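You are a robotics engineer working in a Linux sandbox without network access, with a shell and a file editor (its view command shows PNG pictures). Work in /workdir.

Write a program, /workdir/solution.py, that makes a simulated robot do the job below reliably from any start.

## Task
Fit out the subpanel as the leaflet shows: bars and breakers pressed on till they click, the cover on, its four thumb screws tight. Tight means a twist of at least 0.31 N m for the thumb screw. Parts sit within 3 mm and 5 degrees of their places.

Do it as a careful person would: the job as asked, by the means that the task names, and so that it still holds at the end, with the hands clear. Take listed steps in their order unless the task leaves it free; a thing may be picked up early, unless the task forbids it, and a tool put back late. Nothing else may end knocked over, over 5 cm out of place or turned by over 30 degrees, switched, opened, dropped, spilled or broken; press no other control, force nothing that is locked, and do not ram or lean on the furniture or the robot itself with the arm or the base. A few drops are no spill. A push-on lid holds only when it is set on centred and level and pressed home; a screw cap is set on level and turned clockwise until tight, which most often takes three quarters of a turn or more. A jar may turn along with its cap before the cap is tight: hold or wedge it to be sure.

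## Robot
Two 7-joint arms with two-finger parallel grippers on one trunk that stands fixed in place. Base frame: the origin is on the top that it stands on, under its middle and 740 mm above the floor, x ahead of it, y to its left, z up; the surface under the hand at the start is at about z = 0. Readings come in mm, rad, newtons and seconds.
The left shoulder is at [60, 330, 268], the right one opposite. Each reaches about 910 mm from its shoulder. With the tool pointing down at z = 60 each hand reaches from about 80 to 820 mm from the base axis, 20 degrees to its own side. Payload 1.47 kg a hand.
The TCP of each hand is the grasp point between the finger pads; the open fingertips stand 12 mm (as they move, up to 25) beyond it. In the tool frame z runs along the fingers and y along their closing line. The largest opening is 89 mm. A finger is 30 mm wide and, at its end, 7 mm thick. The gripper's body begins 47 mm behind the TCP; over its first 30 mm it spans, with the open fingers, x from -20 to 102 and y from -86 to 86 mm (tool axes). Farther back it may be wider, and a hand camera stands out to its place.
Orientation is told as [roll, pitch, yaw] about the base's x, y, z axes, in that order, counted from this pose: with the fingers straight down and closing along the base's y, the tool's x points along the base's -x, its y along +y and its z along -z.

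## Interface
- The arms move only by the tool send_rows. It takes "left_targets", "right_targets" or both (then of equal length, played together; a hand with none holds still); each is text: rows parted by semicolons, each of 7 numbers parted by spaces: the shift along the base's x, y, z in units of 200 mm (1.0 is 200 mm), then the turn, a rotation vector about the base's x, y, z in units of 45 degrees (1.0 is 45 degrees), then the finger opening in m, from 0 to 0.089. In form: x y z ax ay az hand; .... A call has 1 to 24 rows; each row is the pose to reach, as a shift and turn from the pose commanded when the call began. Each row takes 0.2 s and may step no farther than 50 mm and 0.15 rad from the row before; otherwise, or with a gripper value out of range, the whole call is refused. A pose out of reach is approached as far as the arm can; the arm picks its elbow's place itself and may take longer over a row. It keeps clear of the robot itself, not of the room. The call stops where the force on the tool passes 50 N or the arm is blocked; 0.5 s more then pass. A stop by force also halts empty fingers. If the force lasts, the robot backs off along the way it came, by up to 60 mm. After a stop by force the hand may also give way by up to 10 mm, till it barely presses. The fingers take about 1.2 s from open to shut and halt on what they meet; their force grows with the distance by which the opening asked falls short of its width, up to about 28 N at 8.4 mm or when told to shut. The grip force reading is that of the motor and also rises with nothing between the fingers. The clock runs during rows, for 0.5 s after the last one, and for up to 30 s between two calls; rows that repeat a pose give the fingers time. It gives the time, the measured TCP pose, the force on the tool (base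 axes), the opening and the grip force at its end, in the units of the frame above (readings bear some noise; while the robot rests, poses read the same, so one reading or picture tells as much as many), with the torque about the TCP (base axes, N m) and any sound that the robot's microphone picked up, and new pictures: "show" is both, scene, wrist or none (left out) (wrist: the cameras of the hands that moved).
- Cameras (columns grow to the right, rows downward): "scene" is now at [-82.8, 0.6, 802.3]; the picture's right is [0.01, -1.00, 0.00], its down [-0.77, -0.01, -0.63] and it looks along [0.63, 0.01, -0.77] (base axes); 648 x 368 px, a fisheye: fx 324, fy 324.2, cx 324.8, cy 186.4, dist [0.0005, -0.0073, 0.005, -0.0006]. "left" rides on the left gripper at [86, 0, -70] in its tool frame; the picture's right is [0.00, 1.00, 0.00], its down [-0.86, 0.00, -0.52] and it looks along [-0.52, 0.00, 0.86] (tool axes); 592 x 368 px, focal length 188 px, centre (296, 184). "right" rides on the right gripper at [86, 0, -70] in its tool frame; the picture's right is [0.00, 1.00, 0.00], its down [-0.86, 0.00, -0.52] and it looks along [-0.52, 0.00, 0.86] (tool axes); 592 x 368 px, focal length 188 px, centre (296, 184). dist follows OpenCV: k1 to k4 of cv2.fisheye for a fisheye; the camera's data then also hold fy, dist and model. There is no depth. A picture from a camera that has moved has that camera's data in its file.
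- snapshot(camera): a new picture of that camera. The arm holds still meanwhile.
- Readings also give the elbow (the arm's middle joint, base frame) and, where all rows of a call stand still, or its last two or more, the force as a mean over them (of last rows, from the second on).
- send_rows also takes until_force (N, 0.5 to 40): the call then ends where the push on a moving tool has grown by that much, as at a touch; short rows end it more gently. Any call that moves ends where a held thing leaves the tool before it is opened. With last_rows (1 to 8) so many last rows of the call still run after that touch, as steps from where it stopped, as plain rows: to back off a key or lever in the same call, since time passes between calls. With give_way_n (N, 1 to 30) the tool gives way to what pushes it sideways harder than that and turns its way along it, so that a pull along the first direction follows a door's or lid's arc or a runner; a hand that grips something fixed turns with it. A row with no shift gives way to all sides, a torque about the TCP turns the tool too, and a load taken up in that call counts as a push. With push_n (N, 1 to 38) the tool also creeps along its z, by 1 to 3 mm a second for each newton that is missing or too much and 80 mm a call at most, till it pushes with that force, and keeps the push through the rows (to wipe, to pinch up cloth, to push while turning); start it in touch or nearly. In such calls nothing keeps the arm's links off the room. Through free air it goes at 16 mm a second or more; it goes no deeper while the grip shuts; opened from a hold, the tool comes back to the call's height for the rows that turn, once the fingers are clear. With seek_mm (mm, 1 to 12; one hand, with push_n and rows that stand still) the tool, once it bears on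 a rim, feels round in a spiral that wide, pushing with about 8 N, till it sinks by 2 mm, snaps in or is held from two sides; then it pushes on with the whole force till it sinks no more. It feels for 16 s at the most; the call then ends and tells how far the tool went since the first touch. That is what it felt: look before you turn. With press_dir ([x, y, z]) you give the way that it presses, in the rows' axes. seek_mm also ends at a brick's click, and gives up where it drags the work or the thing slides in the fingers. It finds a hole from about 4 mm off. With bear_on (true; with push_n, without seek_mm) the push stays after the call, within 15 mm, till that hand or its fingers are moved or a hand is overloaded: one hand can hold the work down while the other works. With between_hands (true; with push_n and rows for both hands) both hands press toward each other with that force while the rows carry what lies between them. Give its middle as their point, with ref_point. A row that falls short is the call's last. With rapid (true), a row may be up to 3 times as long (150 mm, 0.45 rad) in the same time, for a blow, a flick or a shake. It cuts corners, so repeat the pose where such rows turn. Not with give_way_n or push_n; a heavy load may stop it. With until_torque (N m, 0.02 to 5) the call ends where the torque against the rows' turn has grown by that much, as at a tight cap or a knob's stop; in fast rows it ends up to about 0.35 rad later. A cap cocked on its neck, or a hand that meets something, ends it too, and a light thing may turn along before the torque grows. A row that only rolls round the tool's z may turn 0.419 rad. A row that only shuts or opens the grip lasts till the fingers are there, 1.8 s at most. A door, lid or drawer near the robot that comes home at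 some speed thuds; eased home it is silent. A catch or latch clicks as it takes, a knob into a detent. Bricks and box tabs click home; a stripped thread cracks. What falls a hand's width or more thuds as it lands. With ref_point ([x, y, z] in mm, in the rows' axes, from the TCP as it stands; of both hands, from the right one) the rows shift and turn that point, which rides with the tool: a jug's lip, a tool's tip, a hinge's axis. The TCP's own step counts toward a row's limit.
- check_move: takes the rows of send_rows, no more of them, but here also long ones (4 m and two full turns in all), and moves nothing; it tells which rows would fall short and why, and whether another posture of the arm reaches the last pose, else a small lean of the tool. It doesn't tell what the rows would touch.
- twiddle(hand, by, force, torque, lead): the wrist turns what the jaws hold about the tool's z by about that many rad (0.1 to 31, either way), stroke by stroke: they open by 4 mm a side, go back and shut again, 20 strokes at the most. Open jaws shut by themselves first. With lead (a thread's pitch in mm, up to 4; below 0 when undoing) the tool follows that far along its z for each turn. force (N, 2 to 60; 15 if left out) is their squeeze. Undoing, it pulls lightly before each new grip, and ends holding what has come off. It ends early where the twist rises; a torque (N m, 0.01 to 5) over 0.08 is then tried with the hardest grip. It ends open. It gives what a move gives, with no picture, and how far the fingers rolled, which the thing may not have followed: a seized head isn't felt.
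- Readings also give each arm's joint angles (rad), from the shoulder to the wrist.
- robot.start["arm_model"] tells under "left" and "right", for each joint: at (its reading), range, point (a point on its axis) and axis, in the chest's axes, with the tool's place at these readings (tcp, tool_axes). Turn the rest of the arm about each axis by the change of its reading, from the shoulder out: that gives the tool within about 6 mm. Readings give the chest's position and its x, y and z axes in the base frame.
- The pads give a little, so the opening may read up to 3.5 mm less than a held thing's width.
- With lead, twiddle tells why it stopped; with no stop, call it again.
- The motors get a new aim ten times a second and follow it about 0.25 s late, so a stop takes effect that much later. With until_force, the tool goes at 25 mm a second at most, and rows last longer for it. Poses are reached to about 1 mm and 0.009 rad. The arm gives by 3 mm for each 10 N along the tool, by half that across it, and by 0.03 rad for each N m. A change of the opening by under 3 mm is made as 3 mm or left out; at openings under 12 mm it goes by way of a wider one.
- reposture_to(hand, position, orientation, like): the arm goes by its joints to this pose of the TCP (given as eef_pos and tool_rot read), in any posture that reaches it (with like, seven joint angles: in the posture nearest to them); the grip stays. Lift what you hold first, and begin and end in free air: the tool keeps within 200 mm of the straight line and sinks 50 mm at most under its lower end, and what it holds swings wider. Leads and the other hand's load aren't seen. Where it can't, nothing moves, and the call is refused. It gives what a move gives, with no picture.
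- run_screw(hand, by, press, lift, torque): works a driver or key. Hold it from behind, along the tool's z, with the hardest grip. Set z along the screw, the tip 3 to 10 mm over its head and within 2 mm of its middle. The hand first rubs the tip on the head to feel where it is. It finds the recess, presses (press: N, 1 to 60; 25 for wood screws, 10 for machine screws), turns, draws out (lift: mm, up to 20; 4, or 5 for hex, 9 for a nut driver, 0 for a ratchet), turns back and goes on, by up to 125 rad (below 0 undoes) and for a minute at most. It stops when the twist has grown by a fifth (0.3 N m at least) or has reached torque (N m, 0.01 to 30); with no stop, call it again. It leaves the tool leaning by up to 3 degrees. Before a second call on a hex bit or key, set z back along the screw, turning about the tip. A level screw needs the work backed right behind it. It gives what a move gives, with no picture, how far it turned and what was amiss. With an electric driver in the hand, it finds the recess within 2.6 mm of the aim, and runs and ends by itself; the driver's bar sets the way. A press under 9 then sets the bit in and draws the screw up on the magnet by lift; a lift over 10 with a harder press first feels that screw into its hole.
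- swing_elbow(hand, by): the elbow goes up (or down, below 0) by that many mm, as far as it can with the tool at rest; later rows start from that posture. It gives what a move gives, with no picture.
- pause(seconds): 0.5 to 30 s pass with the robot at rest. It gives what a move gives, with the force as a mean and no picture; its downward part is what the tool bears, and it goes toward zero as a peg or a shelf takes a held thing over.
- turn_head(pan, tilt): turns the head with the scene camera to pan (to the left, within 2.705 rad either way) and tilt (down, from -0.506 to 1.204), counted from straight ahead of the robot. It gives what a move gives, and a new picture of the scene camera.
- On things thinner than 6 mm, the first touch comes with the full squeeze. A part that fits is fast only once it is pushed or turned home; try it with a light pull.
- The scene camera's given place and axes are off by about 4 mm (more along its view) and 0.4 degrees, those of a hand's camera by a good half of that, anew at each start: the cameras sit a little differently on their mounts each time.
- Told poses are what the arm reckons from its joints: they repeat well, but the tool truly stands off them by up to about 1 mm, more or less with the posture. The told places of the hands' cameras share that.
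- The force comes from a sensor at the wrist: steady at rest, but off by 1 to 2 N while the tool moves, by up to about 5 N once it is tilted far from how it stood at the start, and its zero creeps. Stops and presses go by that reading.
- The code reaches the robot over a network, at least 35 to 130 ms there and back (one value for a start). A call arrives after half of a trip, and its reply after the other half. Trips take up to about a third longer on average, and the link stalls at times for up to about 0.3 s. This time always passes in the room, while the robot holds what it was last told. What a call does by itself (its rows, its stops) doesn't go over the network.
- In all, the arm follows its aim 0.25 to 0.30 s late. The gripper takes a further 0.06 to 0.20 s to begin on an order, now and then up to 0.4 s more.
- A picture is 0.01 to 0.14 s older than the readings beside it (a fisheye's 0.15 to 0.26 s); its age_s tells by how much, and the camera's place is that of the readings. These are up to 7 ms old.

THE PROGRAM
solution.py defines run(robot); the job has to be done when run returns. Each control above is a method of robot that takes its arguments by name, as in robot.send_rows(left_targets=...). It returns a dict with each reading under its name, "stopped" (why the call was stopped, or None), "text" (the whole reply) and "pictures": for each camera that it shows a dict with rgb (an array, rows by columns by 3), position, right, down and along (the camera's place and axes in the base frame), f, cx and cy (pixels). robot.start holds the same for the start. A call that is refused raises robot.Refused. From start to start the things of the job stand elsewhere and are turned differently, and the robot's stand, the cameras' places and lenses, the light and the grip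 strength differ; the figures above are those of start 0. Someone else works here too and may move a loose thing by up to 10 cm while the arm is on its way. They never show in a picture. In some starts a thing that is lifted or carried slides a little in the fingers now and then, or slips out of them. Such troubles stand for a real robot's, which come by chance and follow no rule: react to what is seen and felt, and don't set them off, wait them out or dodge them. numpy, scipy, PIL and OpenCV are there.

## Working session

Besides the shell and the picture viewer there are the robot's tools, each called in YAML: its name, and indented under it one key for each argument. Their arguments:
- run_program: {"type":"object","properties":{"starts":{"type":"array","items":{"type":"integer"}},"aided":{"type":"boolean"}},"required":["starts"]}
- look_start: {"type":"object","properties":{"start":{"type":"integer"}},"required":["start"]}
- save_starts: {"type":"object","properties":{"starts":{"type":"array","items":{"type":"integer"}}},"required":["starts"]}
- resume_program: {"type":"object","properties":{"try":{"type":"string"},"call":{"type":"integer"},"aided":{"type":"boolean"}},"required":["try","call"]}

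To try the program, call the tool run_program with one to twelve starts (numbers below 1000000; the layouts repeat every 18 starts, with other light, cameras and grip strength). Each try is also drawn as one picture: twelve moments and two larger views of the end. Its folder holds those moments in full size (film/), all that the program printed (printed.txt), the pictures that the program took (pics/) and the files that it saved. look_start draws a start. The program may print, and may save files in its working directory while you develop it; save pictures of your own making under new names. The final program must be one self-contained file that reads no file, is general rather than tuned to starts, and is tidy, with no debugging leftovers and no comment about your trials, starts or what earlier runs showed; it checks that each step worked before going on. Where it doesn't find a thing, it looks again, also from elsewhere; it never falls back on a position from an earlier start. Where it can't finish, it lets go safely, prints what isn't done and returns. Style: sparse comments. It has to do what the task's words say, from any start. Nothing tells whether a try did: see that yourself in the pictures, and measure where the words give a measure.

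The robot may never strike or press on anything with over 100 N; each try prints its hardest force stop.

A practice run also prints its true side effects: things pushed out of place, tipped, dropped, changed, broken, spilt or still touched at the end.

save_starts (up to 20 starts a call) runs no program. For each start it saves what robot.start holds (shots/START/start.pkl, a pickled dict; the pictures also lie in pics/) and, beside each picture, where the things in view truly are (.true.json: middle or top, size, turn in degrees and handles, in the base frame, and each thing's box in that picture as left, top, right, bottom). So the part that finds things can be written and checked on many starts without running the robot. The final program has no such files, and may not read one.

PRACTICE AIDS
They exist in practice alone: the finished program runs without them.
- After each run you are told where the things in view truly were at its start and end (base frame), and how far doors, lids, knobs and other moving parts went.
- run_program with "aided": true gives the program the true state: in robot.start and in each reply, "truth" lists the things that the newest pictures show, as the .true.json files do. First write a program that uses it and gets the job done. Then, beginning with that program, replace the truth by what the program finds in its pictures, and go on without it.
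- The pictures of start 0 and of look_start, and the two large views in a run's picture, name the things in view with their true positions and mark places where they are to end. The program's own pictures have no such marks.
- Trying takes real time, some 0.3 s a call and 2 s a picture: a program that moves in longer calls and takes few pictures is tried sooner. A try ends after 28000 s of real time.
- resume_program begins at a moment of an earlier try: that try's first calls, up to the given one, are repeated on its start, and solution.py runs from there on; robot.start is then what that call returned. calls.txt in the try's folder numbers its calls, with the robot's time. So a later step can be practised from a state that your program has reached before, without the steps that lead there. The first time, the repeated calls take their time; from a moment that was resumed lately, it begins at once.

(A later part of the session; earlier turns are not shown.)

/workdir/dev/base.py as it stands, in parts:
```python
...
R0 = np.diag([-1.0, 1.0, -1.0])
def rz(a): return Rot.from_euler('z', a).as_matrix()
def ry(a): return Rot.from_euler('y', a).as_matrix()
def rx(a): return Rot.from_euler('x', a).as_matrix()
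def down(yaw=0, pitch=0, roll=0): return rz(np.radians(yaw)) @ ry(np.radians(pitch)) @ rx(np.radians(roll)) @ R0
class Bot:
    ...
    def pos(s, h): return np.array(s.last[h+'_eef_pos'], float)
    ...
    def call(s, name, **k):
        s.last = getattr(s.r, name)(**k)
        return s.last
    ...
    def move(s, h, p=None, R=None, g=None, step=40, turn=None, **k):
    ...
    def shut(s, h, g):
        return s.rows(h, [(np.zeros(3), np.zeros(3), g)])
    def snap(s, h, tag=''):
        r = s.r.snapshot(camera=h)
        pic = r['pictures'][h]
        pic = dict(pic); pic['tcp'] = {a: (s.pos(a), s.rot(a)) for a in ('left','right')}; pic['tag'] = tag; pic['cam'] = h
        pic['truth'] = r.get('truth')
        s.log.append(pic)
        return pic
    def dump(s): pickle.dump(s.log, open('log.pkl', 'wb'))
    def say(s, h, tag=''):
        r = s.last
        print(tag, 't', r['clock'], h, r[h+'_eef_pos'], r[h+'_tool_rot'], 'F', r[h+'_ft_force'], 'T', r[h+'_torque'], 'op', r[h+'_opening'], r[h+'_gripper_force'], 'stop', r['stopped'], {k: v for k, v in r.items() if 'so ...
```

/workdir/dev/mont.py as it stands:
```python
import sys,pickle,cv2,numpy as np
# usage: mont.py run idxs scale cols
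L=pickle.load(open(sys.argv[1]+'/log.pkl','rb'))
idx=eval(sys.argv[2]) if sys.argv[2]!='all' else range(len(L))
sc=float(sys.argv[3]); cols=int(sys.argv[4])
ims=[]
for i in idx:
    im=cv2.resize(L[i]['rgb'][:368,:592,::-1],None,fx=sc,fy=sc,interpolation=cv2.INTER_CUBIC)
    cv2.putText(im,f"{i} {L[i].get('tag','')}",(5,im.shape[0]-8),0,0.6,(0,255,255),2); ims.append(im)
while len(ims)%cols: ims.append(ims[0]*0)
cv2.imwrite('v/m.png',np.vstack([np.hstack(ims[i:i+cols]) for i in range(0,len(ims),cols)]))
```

View /workdir/v/m1.png

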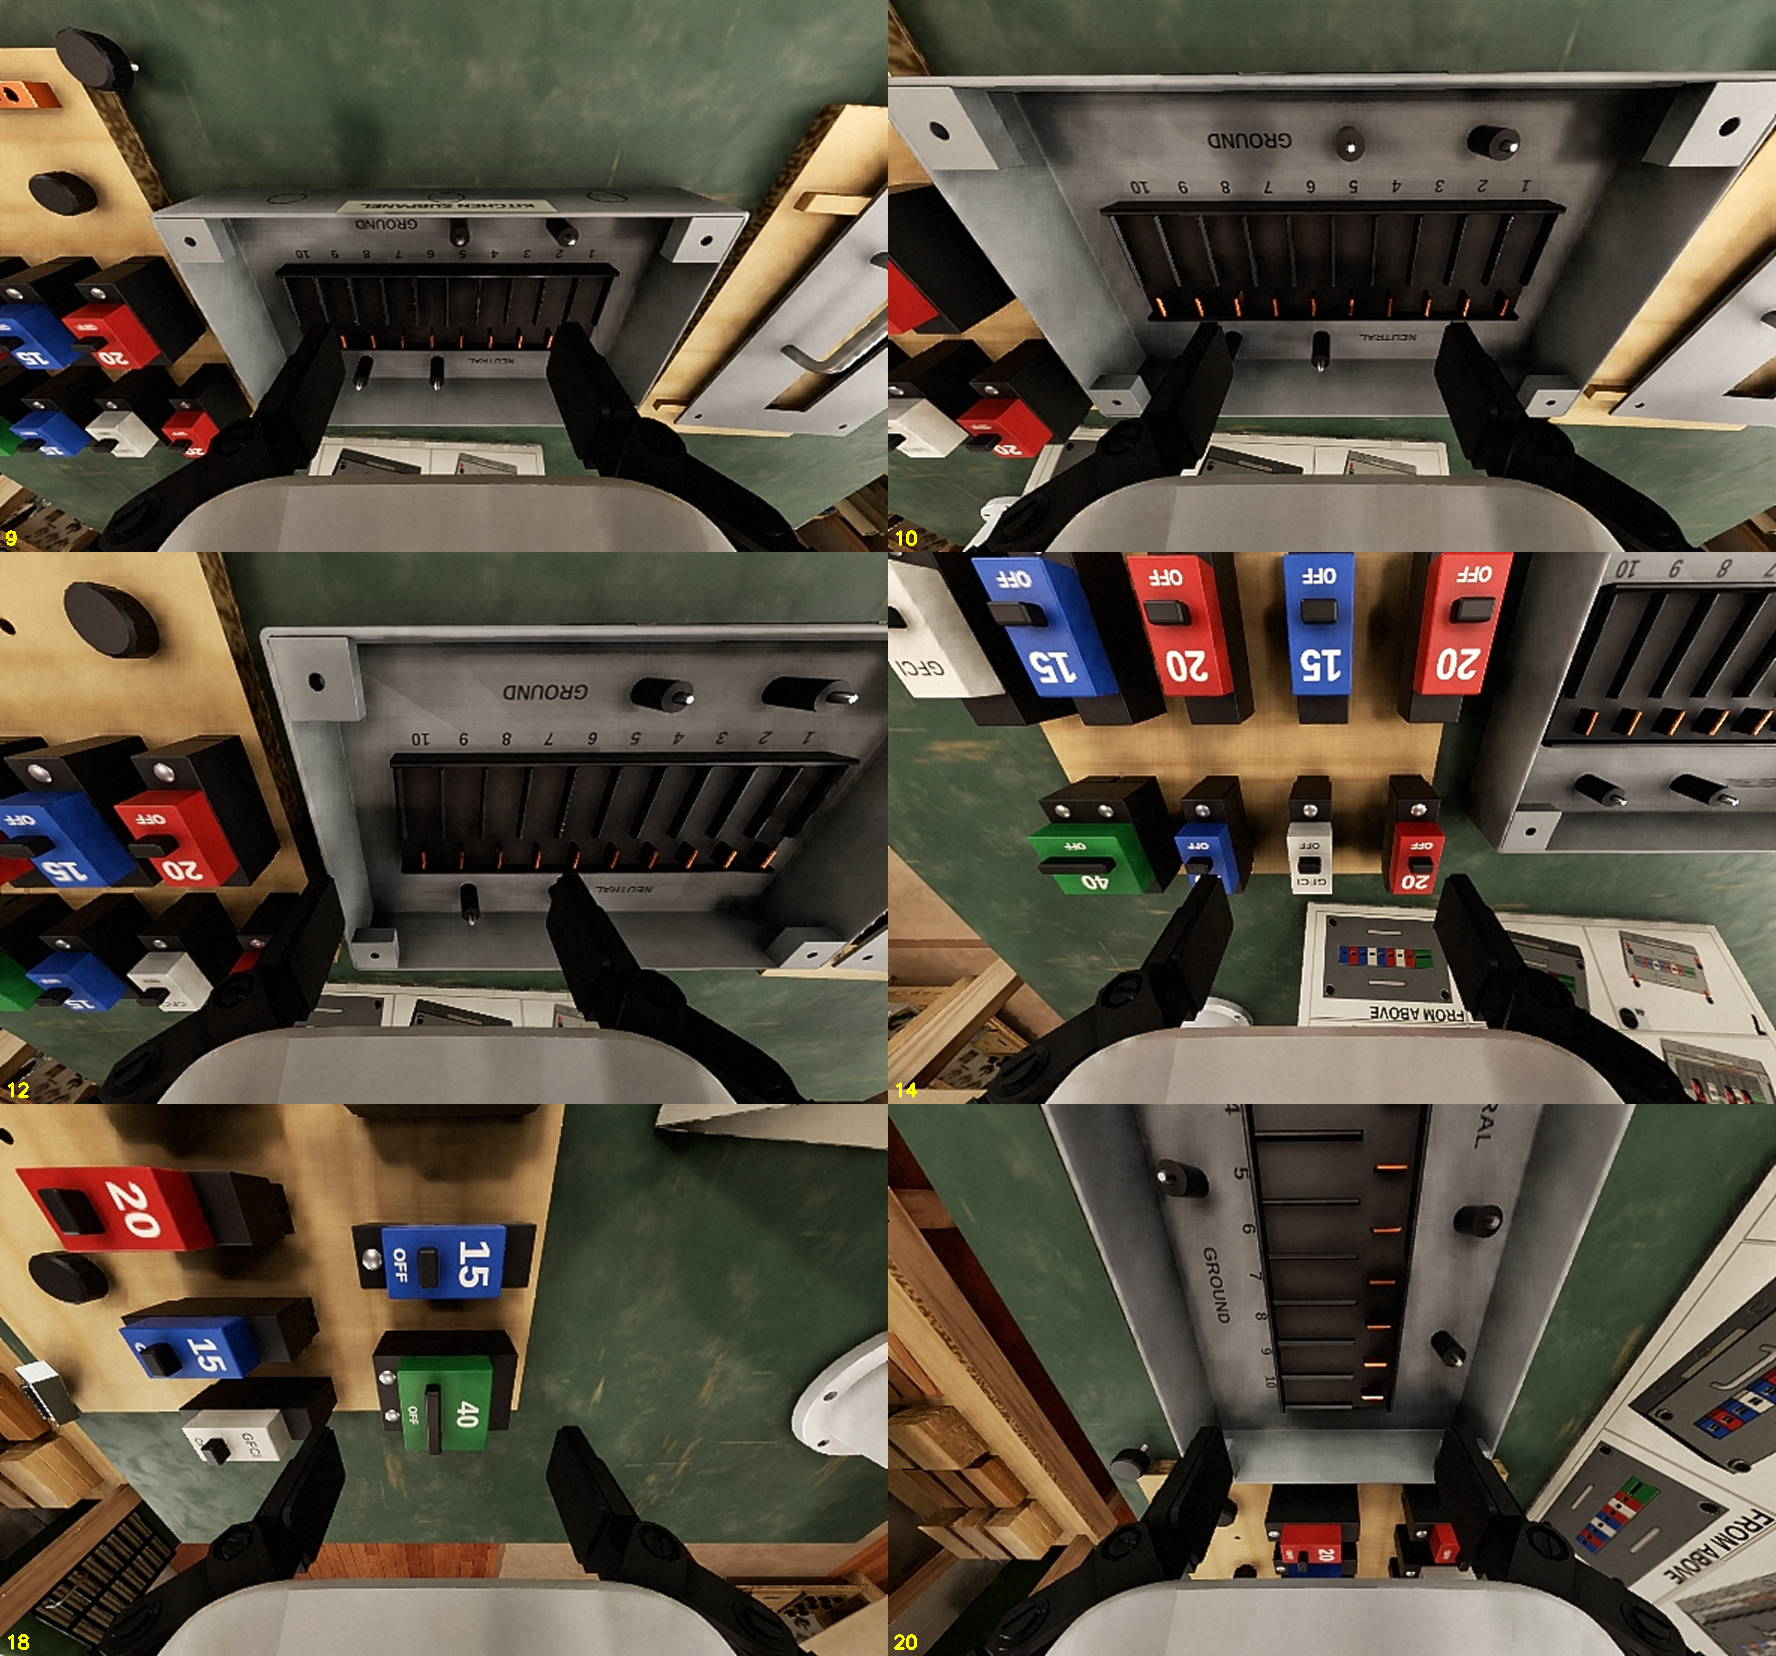

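View /workdir/v/m.png

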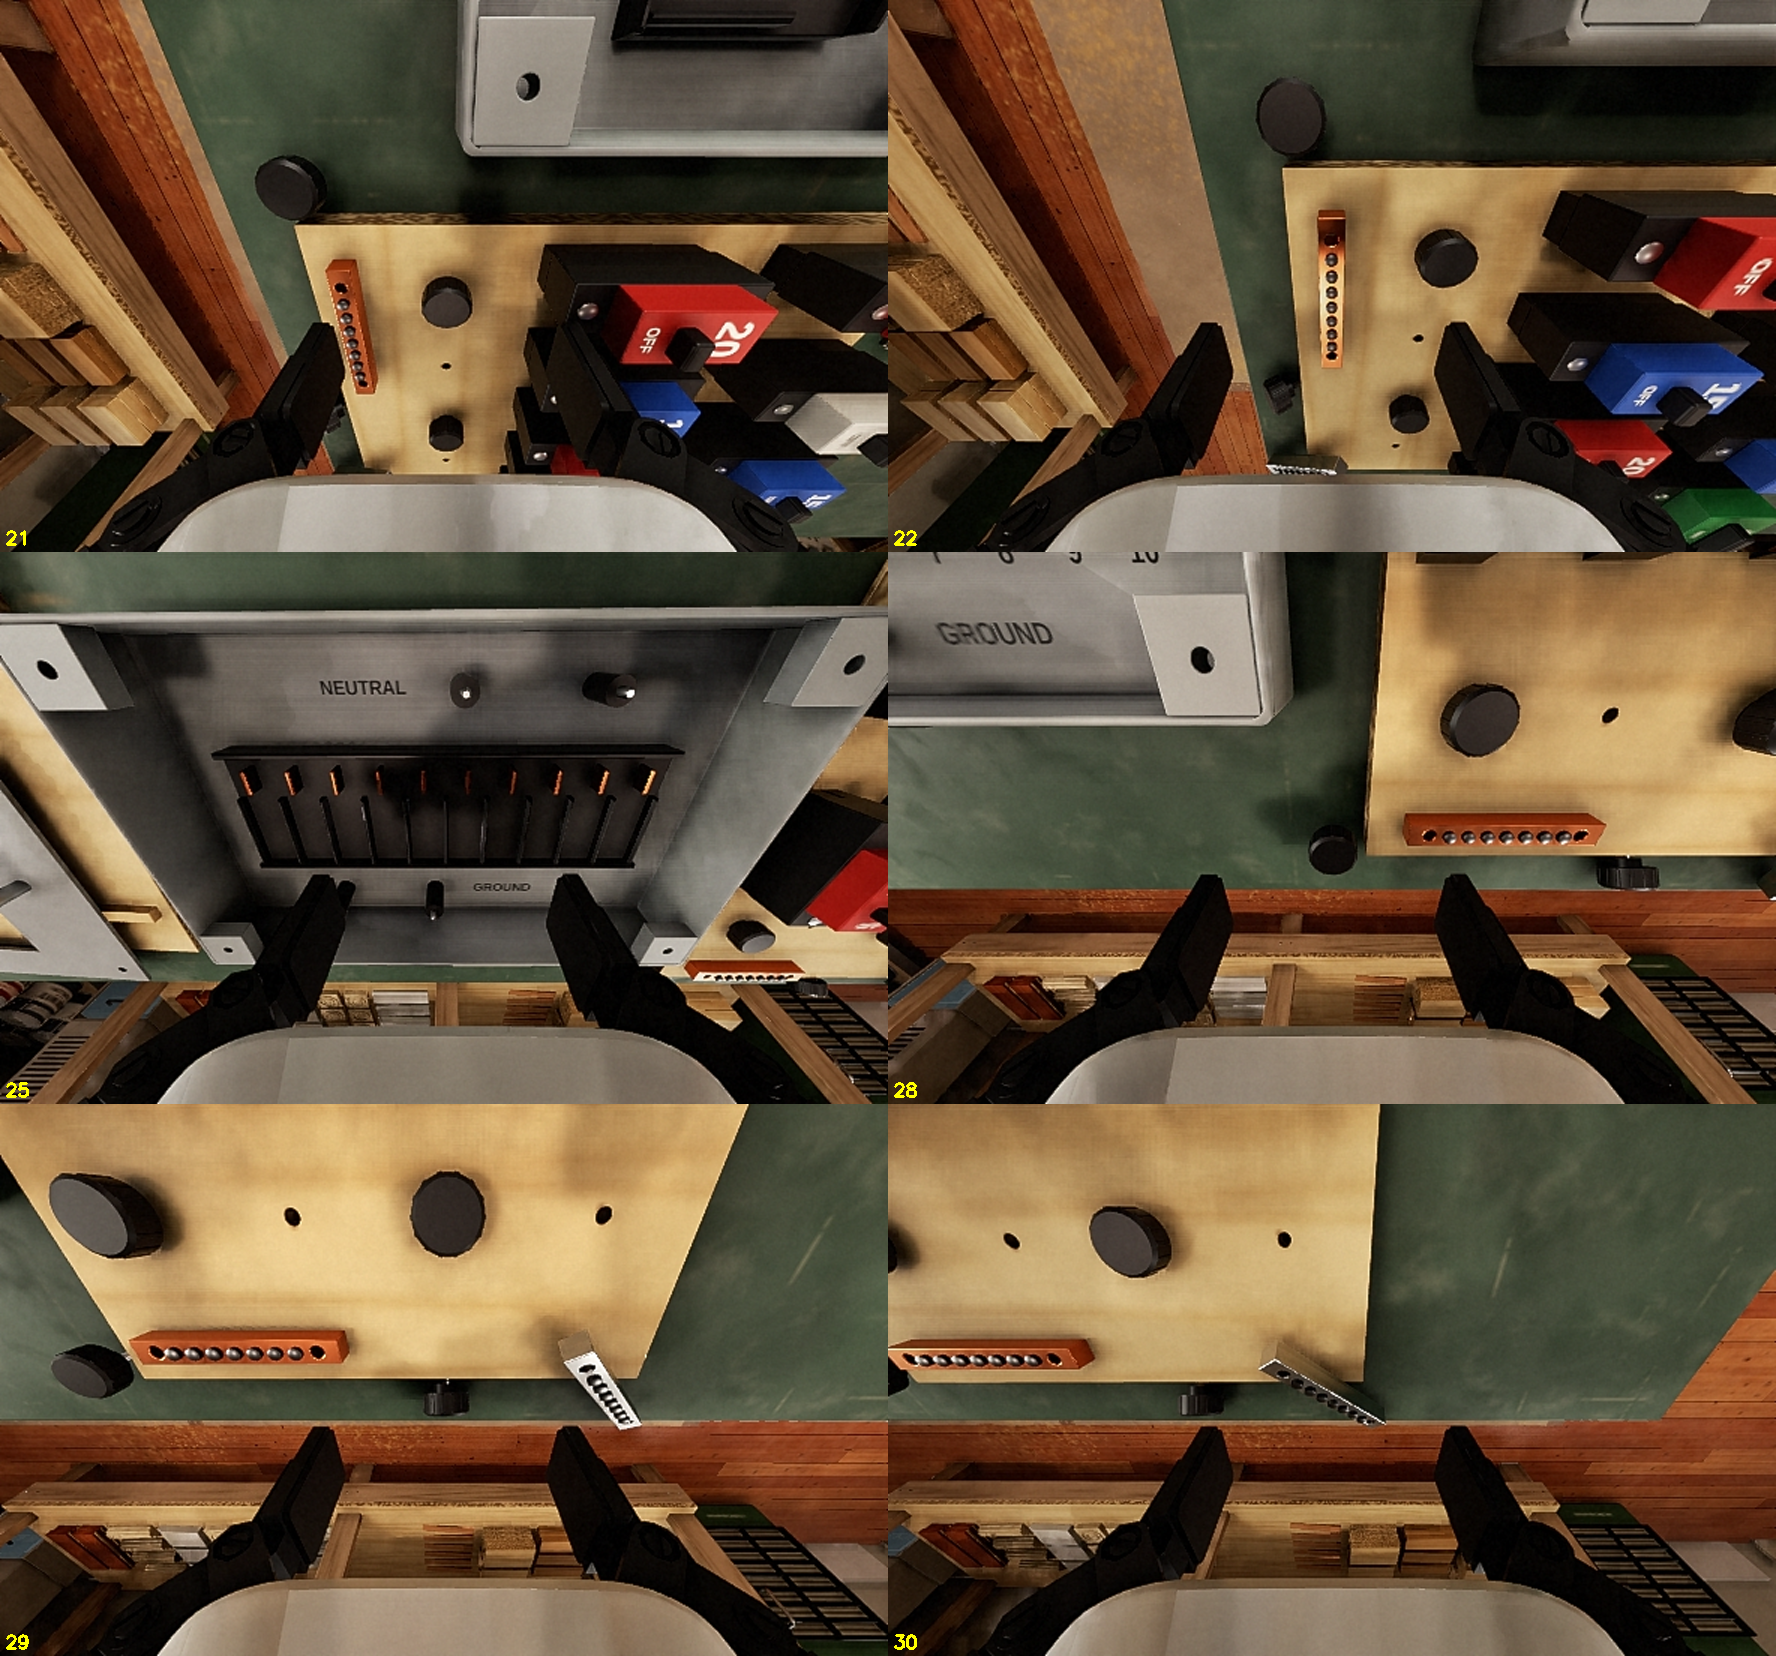

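```bash
cd /workdir; cat > dev/tri.py <<'E'
import pickle,cv2,numpy as np,sys
np.set_printoptions(precision=1,suppress=True,linewidth=170)
L=pickle.load(open('runs/004_start0/log.pkl','rb'))
off={9:(0,0),10:(888,0),12:(0,552),14:(888,552),18:(0,1104),20:(888,1104),21:(0,0),22:(888,0),25:(0,552),28:(888,552),29:(0,1104),30:(888,1104)}
def ray(i,u,v):
    p=L[i];u=(u-off[i][0]+.5)/1.5;v=(v-off[i][1]+.5)/1.5
    d=p['along']+p['right']*(u-p['cx'])/p['f']+p['down']*(v-p['cy'])/p['f']
    return p['position'],d/np.linalg.norm(d)
def tri(name,*obs):
    A=0;b=0;R=[ray(*o) for o in obs]
    for o,d in R: M=np.eye(3)-np.outer(d,d);A=A+M;b=b+M@o
    X=np.linalg.solve(A,b);print(name,X,'res',np.array([np.linalg.norm(np.cross(X-o,d)) for o,d in R]))
tri('hole++',(10,939,130),(9,190,241),(12,317,681),(25,667,950),(21,528,86),(28,1203,660))
tri('hole+-',(10,1729,126),(9,707,240),(25,228,950))
tri('hole-+',(10,1129,402),(12,375,955),(25,853,664),(14,1531,831))
tri('hole--',(10,1551,402),(12,811,955),(25,46,669))
tri('gpin5',(10,1351,147),(12,688,699),(25,434,915),(20,1164,1177),(9,461,238))
tri('gpin2',(10,1513,147),(12,852,697),(9,572,238))
tri('npin6',(10,1321,368),(25,465,693),(20,1494,1219),(14,1734,800))
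tri('npin9',(12,470,921),(25,630,692),(14,1622,800),(20,1461,1361))
tri('stab10',(10,1160,305),(12,424,859),(25,651,780),(14,1592,722))
tri('stab1',(10,1505,306),(12,769,857),(25,246,782))
tri('boardhole',(21,446,366),(22,1418,338),(28,1610,715),(29,292,1216),(30,1011,1240))
tri('boardhole',(21,446,460),(29,603,1215),(30,1284,1239))
tri('boardcorner',(21,296,226),(22,1283,168),(28,1366,855),(29,143,1377))
tri('barhole',(21,341,288),(22,1331,240),(28,1429,835),(29,156,1352))
tri('barhole',(21,362,382),(22,1332,356),(28,1581,835),(29,318,1352))
tri('knobtop',(21,446,297),(22,1452,254),(28,1484,720),(29,88,1212))
tri('rimcorner',(12,262,629),(21,461,157),(28,1268,725))
tri('postcorner',(12,355,720),(21,594,16),(28,1134,595))
tri('red top c1',(21,636,285),(14,1452,553),(12,114,805))
tri('blue15 c1',(14,1174,836),(18,383,1225))
tri('blue15 c3',(14,1175,892),(18,504,1225))
tri('green c1',(14,1126,836),(18,400,1372))
tri('green c2',(14,1028,837),(18,402,1450))
tri('green c3',(14,1033,893),(18,487,1450))
tri('green c4',(14,1118,893),(18,492,1372))
tri('green screw',(14,1105,810),(18,388,1377))
tri('green body c',(14,1130,796),(18,375,1358))
E
python3 dev/tri.py; python3 dev/mont.py runs/004_start0 '[31,32,33,34]' 1.2 2
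```

```text
hole++ [579.7  28.   51.7] res [1.6 1.9 1.7 1.3 1.9 3.4]
hole+- [ 580.2 -265.5   54. ] res [0.9 1.5 1.7]
hole-+ [413.1  24.4  51.6] res [5.9 1.8 4.1 1.6]
hole-- [ 416.6 -265.6   53.5] res [1.  1.  0.5]
gpin5 [ 570.5 -128.7   32.3] res [1.1 1.1 1.3 2.5 2.6]
gpin2 [ 570.5 -203.1   31.2] res [0.9 0.6 1. ]
npin6 [ 426.4 -111.4   33.9] res [1.8 0.9 1.1 0.5]
npin9 [425.9 -38.7  34.3] res [0.6 0.9 0.6 1.6]
stab10 [472.3  -6.5  22.3] res [1.  0.9 1.5 0.3]
stab1 [ 473.7 -232.9   22.6] res [1.4 0.3 1.2]
boardhole [602.  179.7  14.5] res [2.2 1.5 0.7 1.4 1.6]
boardhole [601.4 299.2  14.3] res [2.8 1.4 1.4]
boardcorner [673.8  83.2  14.6] res [2.2 0.6 1.8 1.4]
barhole [653.7 110.6  26.5] res [2.  0.8 1.5 1.7]
barhole [653.4 182.1  26.4] res [1.9 1.3 1.1 1.8]
knobtop [601.1 117.   28.8] res [2.3 1.6 2.8 1.1]
rimcorner [597.   44.8  51.5] res [3.4 2.5 2.9]
postcorner [567.   15.3  52.4] res [2.6 0.8 2.6]
red top c1 [536.3 100.7  64.4] res [14.4  6.4 10.5]
blue15 c1 [424.3 222.   81.5] res [8.4 8.4]
blue15 c3 [391.9 223.6  92.7] res [11.8 11.8]
green c1 [419.1 271.1  67.6] res [4.1 4.1]
green c2 [421.9 317.   73.5] res [1.7 1.7]
green c3 [378.7 330.6  70. ] res [5.7 5.7]
green c4 [381.1 276.3  73.9] res [4.1 4.1]
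green screw [429.  284.6  54.6] res [1.4 1.4]
green body c [435.1 274.5  47.9] res [3.7 3.7]
```

View /workdir/v/m.png

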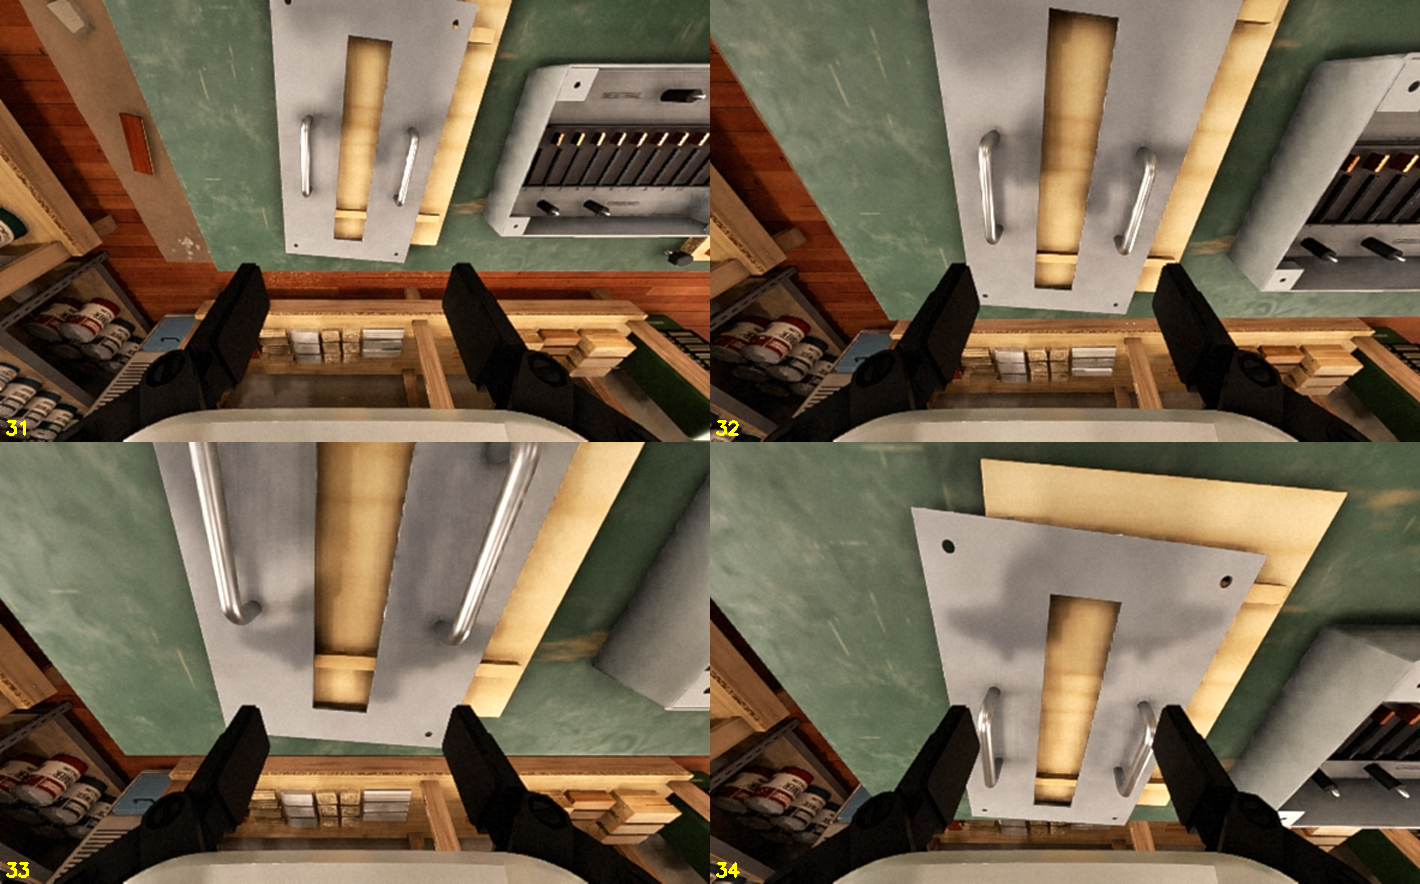

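```bash
cd /workdir; cat > dev/ba.py <<'E'
import re,pickle,numpy as np
from scipy.optimize import least_squares
from scipy.spatial.transform import Rotation as Rot
np.set_printoptions(precision=2,suppress=True,linewidth=170)
src=open('dev/tri.py').read()
exec(src.split("def ray")[0].replace("np.set_printoptions(precision=1","np.set_printoptions(precision=2"))
P=[]
def tri(n,*o):
    if not n.startswith(('red','blue','green c','green b')): P.append((n,o))
exec("\n".join(l for l in src.split("\n") if l.startswith("tri(")))
def cam(i,c):
    p=L[i];R=np.array([p['right'],p['down'],p['along']]).T
    return p['position']+R@c[:3],R@Rot.from_rotvec(c[3:6]/100).as_matrix(),p['f']*(1+c[6]/100)
def res(x):
    r=[]
    for k,(n,obs) in enumerate(P):
        X=x[7+3*k:10+3*k]
        for i,u,v in obs:
            o,R,f=cam(i,x);q=(X-o)@R
            r+=[f*q[0]/q[2]+296-(u-off[i][0]+.5)/1.5,f*q[1]/q[2]+184-(v-off[i][1]+.5)/1.5]
        if n=='boardcorner': r.append((X[2]-18)*3)
    return np.array(r)
x0=[0]*7
for n,obs in P:
    A=0;b=0
    for i,u,v in obs:
        o,R,f=cam(i,np.zeros(7));d=R@[((u-off[i][0])/1.5-296)/f,((v-off[i][1])/1.5-184)/f,1];d/=np.linalg.norm(d);M=np.eye(3)-np.outer(d,d);A=A+M;b=b+M@o
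    x0+=list(np.linalg.solve(A,b))
s=least_squares(res,x0,loss='soft_l1',f_scale=.7)
print(s.x[:7],np.median(abs(s.fun)),np.sort(abs(s.fun))[-10:])
for k,(n,o) in enumerate(P):print(n,s.x[7+3*k:10+3*k])
E
python3 dev/ba.py; python3 - <<'E'
import pickle,cv2,numpy as np
L=pickle.load(open('/workdir/runs/004_start0/log.pkl','rb'))
for i in (9,10,20,25):print([ (t['name'],t['centre'],t['size']) for t in (L[i]['truth'] or []) if 'sub' in t['name']])
def crop(i,x,y,w=100,h=75): return cv2.resize(L[i]['rgb'][y:y+h,x:x+w,::-1],None,fx=4.5,fy=4.5,interpolation=cv2.INTER_CUBIC)
ims=[crop(12,410,60),crop(12,490,60),crop(20,160,20),crop(20,290,20),crop(20,230,0),crop(21,310,20),crop(9,15,5),crop(29,250,150),crop(29,80,130),crop(29,350,145),crop(22,430,105),crop(18,225,55)]
g=lambda im:(255*(im/255.)**.65).astype(np.uint8)
cv2.imwrite('/workdir/v/m.png',g(np.vstack([np.hstack(ims[i:i+4]) for i in (0,4,8)])))
E
```

```text
[-0.08 -0.85 -5.47 -0.85 -0.55  0.24  0.9 ] 0.25816927099972986 [1.3  1.49 1.56 1.7  1.95 2.43 3.24 3.87 7.46 7.66]
hole++ [580.65  27.64  55.72]
hole+- [ 580.47 -267.73   55.46]
hole-+ [414.38  27.58  55.45]
hole-- [ 414.05 -268.24   55.11]
gpin5 [ 571.39 -128.99   34.8 ]
gpin2 [ 571.45 -201.71   35.27]
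npin6 [ 425.59 -111.49   35.39]
npin9 [425.41 -38.48  36.08]
stab10 [472.58  -5.14  24.87]
stab1 [ 472.54 -234.6    23.69]
boardhole [601.21 178.93  17.56]
boardhole [601.03 298.59  17.8 ]
boardcorner [673.52  81.33  18.  ]
barhole [653.31 108.99  29.68]
barhole [653.34 181.29  29.67]
knobtop [600.01 115.38  31.45]
rimcorner [597.33  43.39  54.43]
postcorner [566.78  13.87  55.01]
green screw [430.65 284.53  57.81]
[]
[]
[]
[]
```

View /workdir/v/m.png

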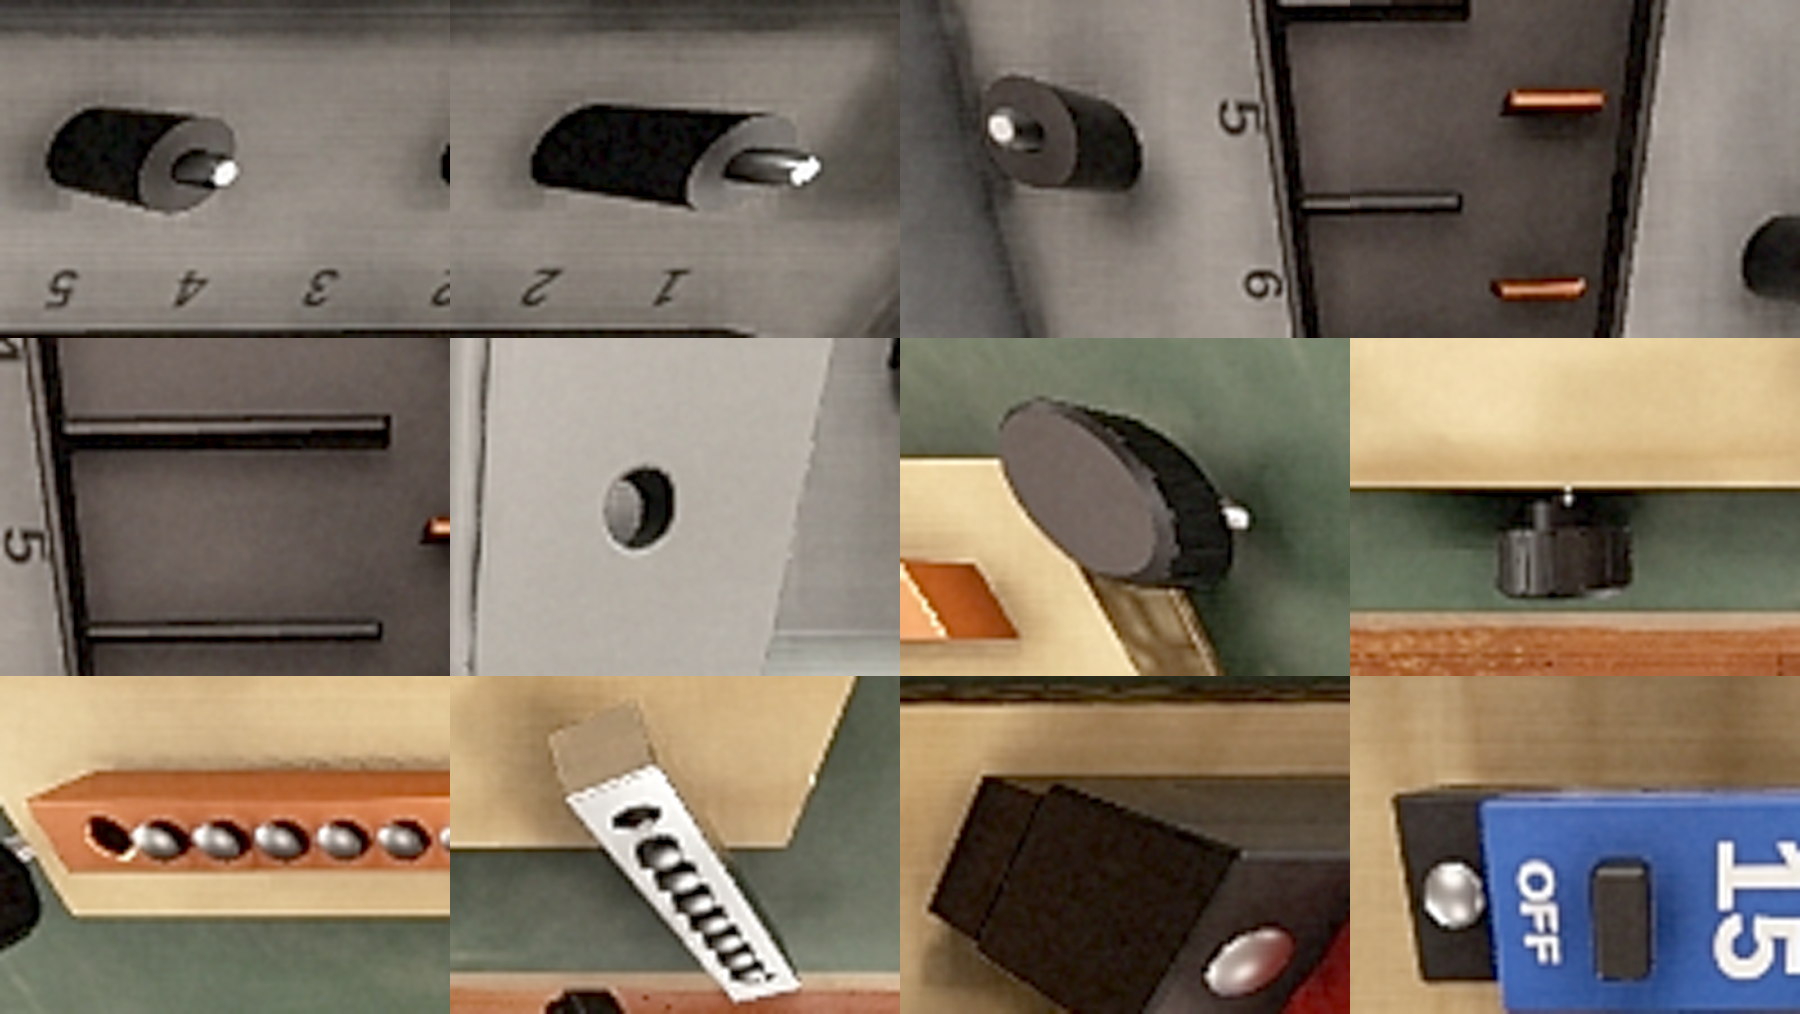

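```bash
cd /workdir
cat > dev/e3.py <<'E'
def run(robot):
    b = Bot(robot)
    b.move('left', [400, 450, 250])
    def views(h,sg):
        for yaw,p,pi in ((0,[520,-120,190],0),(0,[480,-120,110],0),(60,[500,-100,170],0),(90,[500,-60,130],0),(90,[500,-150,170],-25),(135,[490,-100,170],0),(180,[480,-120,190],0),(180,[520,-120,110],0),(180,[520,-120,150],-25)):
            p=list(p)
            if h=='right': p[1]=-240-p[1]
            b.move(h,p,down(sg*yaw,pi)); b.snap(h,'cal')
        b.move(h,[450,sg*100,220],down(sg*90))
    views('right',-1)
    b.move('right',[450,-450,250],down(-90))
    views('left',1)
    b.move('left',[450,450,100],down(90))
    for g in (89,60,44,25,12,0):
        b.shut('left',g); b.move('left',[450,450,40]); 
        b.move('left',[450,450,5],until_force=3,step=2); b.say('left','touch %d'%g)
        b.call('pause',seconds=0.5); b.say('left','   ')
        b.move('left',[450,450,60])
    b.move('left',[450,450,200]);b.move('left',[620,200,200],down(180))
    b.move('left',[680,200,120],down(180,-35))
    b.move('left',[420,0,250],down(180,-10))
    for g in (0,12,25,44,60,89):
        b.shut('left',g); b.snap('left','g%d'%g)
    b.move('left',[450,150,200],down(90))
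    def show(tag):
        b.move('left',[b.pos('left')[0],b.pos('left')[1],200]); b.move('left',[480,20,200],down(90)); b.snap('left',tag)
        b.move('right',[480,-150,200],down(-90))
        b.move('right',[480,-90,130],down(90-180,0))
        for yaw in (90,135,180,225):
            b.move('left',None,down(yaw)); b.snap('left',tag)
        b.move('left',None,down(90))
    for tag,p,g0,g in (('br',[401.5,100,80],60,0),('bar',[653.3,145,36],30,0),('screw',[601,119,38],45,0)):
        b.shut('left',g0); b.move('left',[p[0],p[1],140],down(90)); b.move('left',p); b.snap('left',tag+'pre'); b.shut('left',g); b.say('left',tag); b.snap('left',tag+'held')
        b.move('left',[p[0],p[1],200]); b.say('left',tag+' lifted'); b.snap('left',tag+'lifted')
        b.move('left',[480,60,230],down(270-20)) if False else None
        b.move('left',[480,20,230],down(90)); b.move('left',None,down(180))
        b.move('right',[480,-250,200],down(-90)); 
        b.move('right',[480,-130,170],down(0)) 
        b.move('right',[480,-130,150],rz(np.radians(0))@rx(np.radians(0))@down(0))
        b.snap('right',tag)
        b.move('right',[480,-300,200],down(0))
        b.move('left',[p[0],p[1],200],down(90)); b.move('left',np.array(p)+[0,0,15]); b.move('left',p,until_force=5,step=3); b.shut('left',g0); b.move('left',[p[0],p[1],140])
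    b.dump()
E
python3 - <<'E'
s=open('/workdir/dev/e3.py').read()
a=s.index("    def show(tag)"); 
s=s[:a]+'''    # right camera looks along +y, level
    Rr=rz(np.radians(-90))@ry(np.radians(0))@R0
    Rr=rx(np.radians(75))@down(-90)@rz(np.pi)
    Rr=rx(np.radians(90))@down(-90)
    b.move('right',[480,-330,200],down(-90)); b.move('right',[480,-200,150],Rr); b.say('right')
    for tag,p,g0,g in (('br',[401.5,100,80],60,0),('bar',[653.3,145,36],30,0),('screw',[601,119,38],45,0)):
        b.shut('left',g0); b.move('left',[p[0],p[1],140],down(90)); b.move('left',p); b.snap('left',tag+'pre'); b.shut('left',g); b.say('left',tag); b.snap('left',tag+'held')
        b.move('left',[p[0],p[1],200]); b.say('left',tag+' lifted'); b.snap('left',tag+'lifted')
        b.move('left',[480,0,230],down(180)); b.move('left',[480,-70,230 if tag=='br' else 200]); b.snap('right',tag)
        b.move('left',None,down(225)); b.snap('right',tag)
        b.move('left',None,down(270)); b.snap('right',tag)
        b.move('left',None,rx(np.radians(-45))@down(270)); b.snap('right',tag)
        b.move('left',[480,0,230],down(180))
        b.move('left',[p[0],p[1],200],down(90)); b.move('left',np.array(p)+[0,0,15]); b.move('left',p,until_force=5,step=3); b.shut('left',g0); b.move('left',[p[0],p[1],140])
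    b.dump()
'''
s=s.replace("Rr=rx(np.radians(90))@down(-90)","Rr=rx(np.radians(90))@down(-90)\n    print(Rr@[86,0,-70], Rr@[-.52,0,.86])")
open('/workdir/dev/e3.py','w').write(s)
import sys;sys.path.insert(0,'/workdir/dev')
from base import *
for Rr in (rx(np.radians(90))@down(-90),rx(np.radians(90))@down(90)):print(Rr@[86,0,-70], Rr@[-.52,0,.86])
E
cat > dev/ortho.py <<'E'
import pickle,cv2,numpy as np
ims=[]
for s in range(18):
    p=pickle.load(open(f'shots/{s}/start.pkl','rb'))['pictures']['scene']
    Y,X=np.meshgrid(np.arange(900,-900,-4.),np.arange(800,0,-4.))
    d=np.stack([X,Y,0*X],-1)-p['position'];x,y,z=d@p['right'],d@p['down'],d@p['along']
    r=np.hypot(x,y);t=np.arctan2(r,z);t=t*(1+sum(k*t**(2*i+2) for i,k in enumerate(p['dist'])))
    im=cv2.remap(p['rgb'],(p['cx']+p['f']*t*x/r).astype('f'),(p['cy']+p['f']*t*y/r).astype('f'),1)[...,::-1].copy()
    for yy in range(-800,900,200): cv2.line(im,((900-yy)//4,0),((900-yy)//4,12),(0,255,255))
    cv2.putText(im,str(s),(5,190),0,.7,(0,255,255),2);ims.append(im)
ims+=[ims[0]*0]*2
cv2.imwrite('v/m.png',np.vstack([np.hstack(ims[i:i+4]) for i in range(0,20,4)]))
E
python3 dev/ortho.py
```

```text
[-1.9095836e-14 -7.0000000e+01  8.6000000e+01] [ 1.15463195e-16  8.60000000e-01 -5.20000000e-01]
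[-1.9095836e-14 -7.0000000e+01 -8.6000000e+01] [1.15463195e-16 8.60000000e-01 5.20000000e-01]
```

View /workdir/v/m.png

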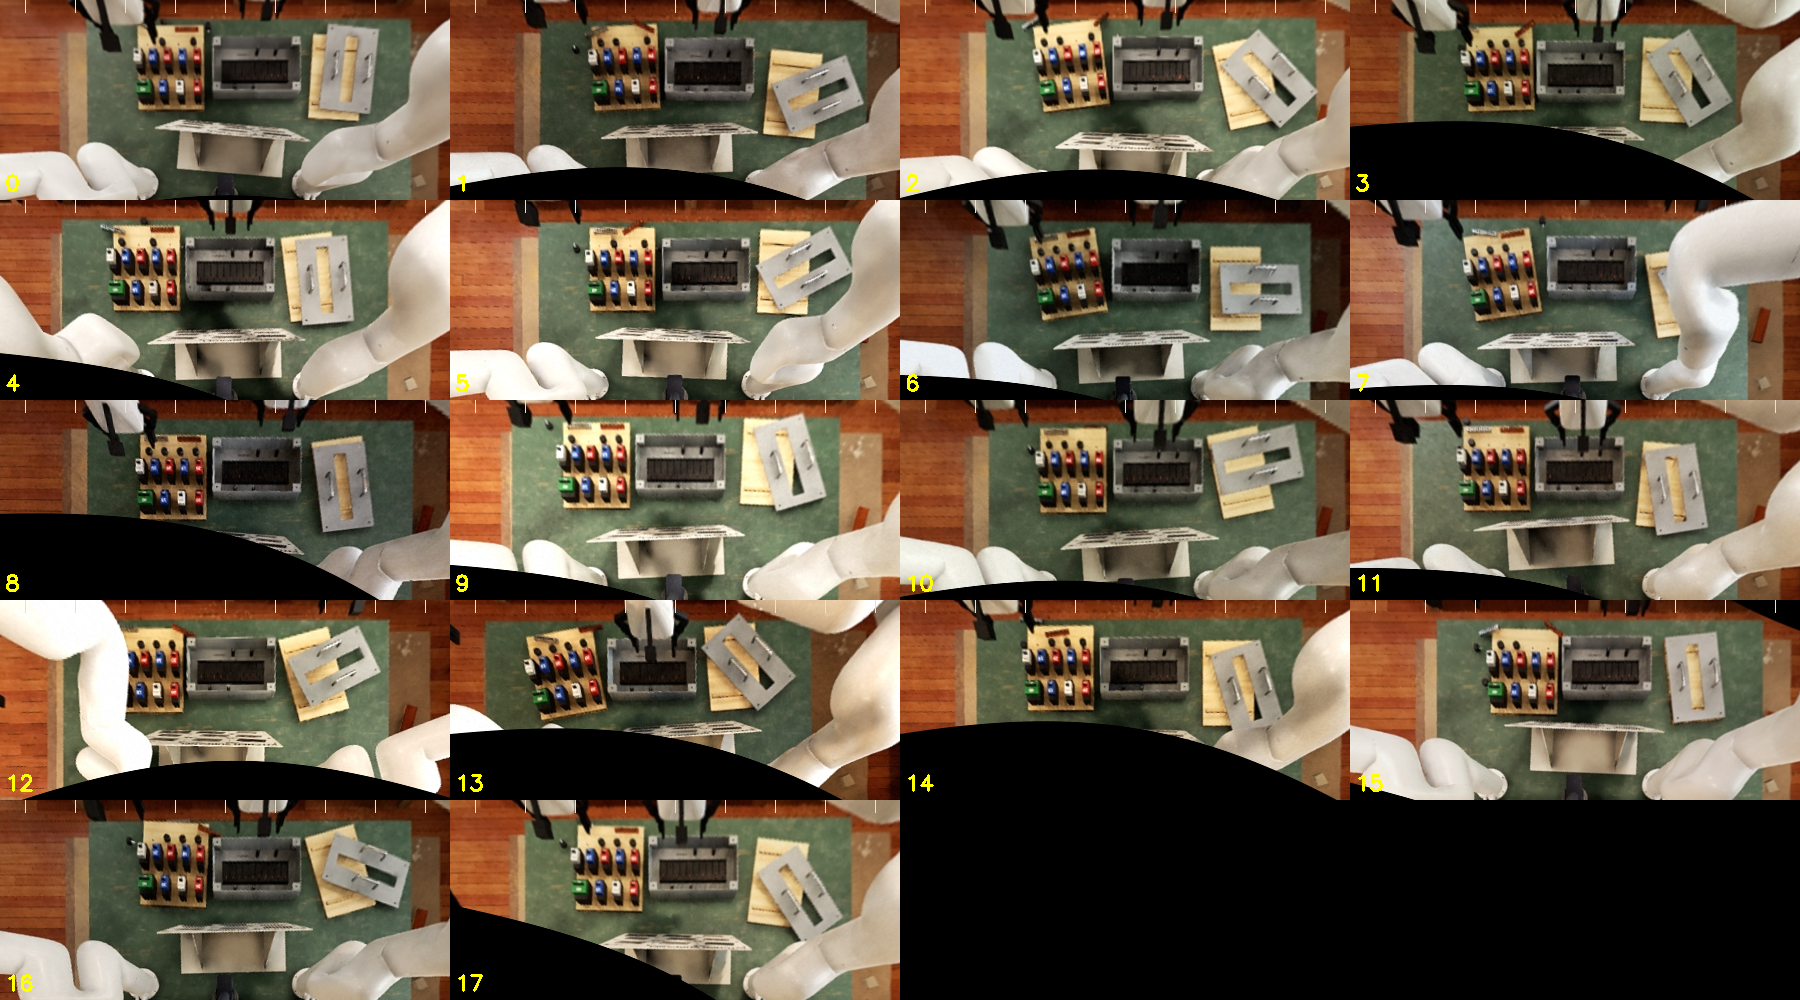

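```bash
cd /workdir; sed -i 's/\[480,-200,150\],Rr/[480,-175,150],Rr/' dev/e3.py; cat dev/base.py dev/e3.py > solution.py
```

```text
(no output)
```

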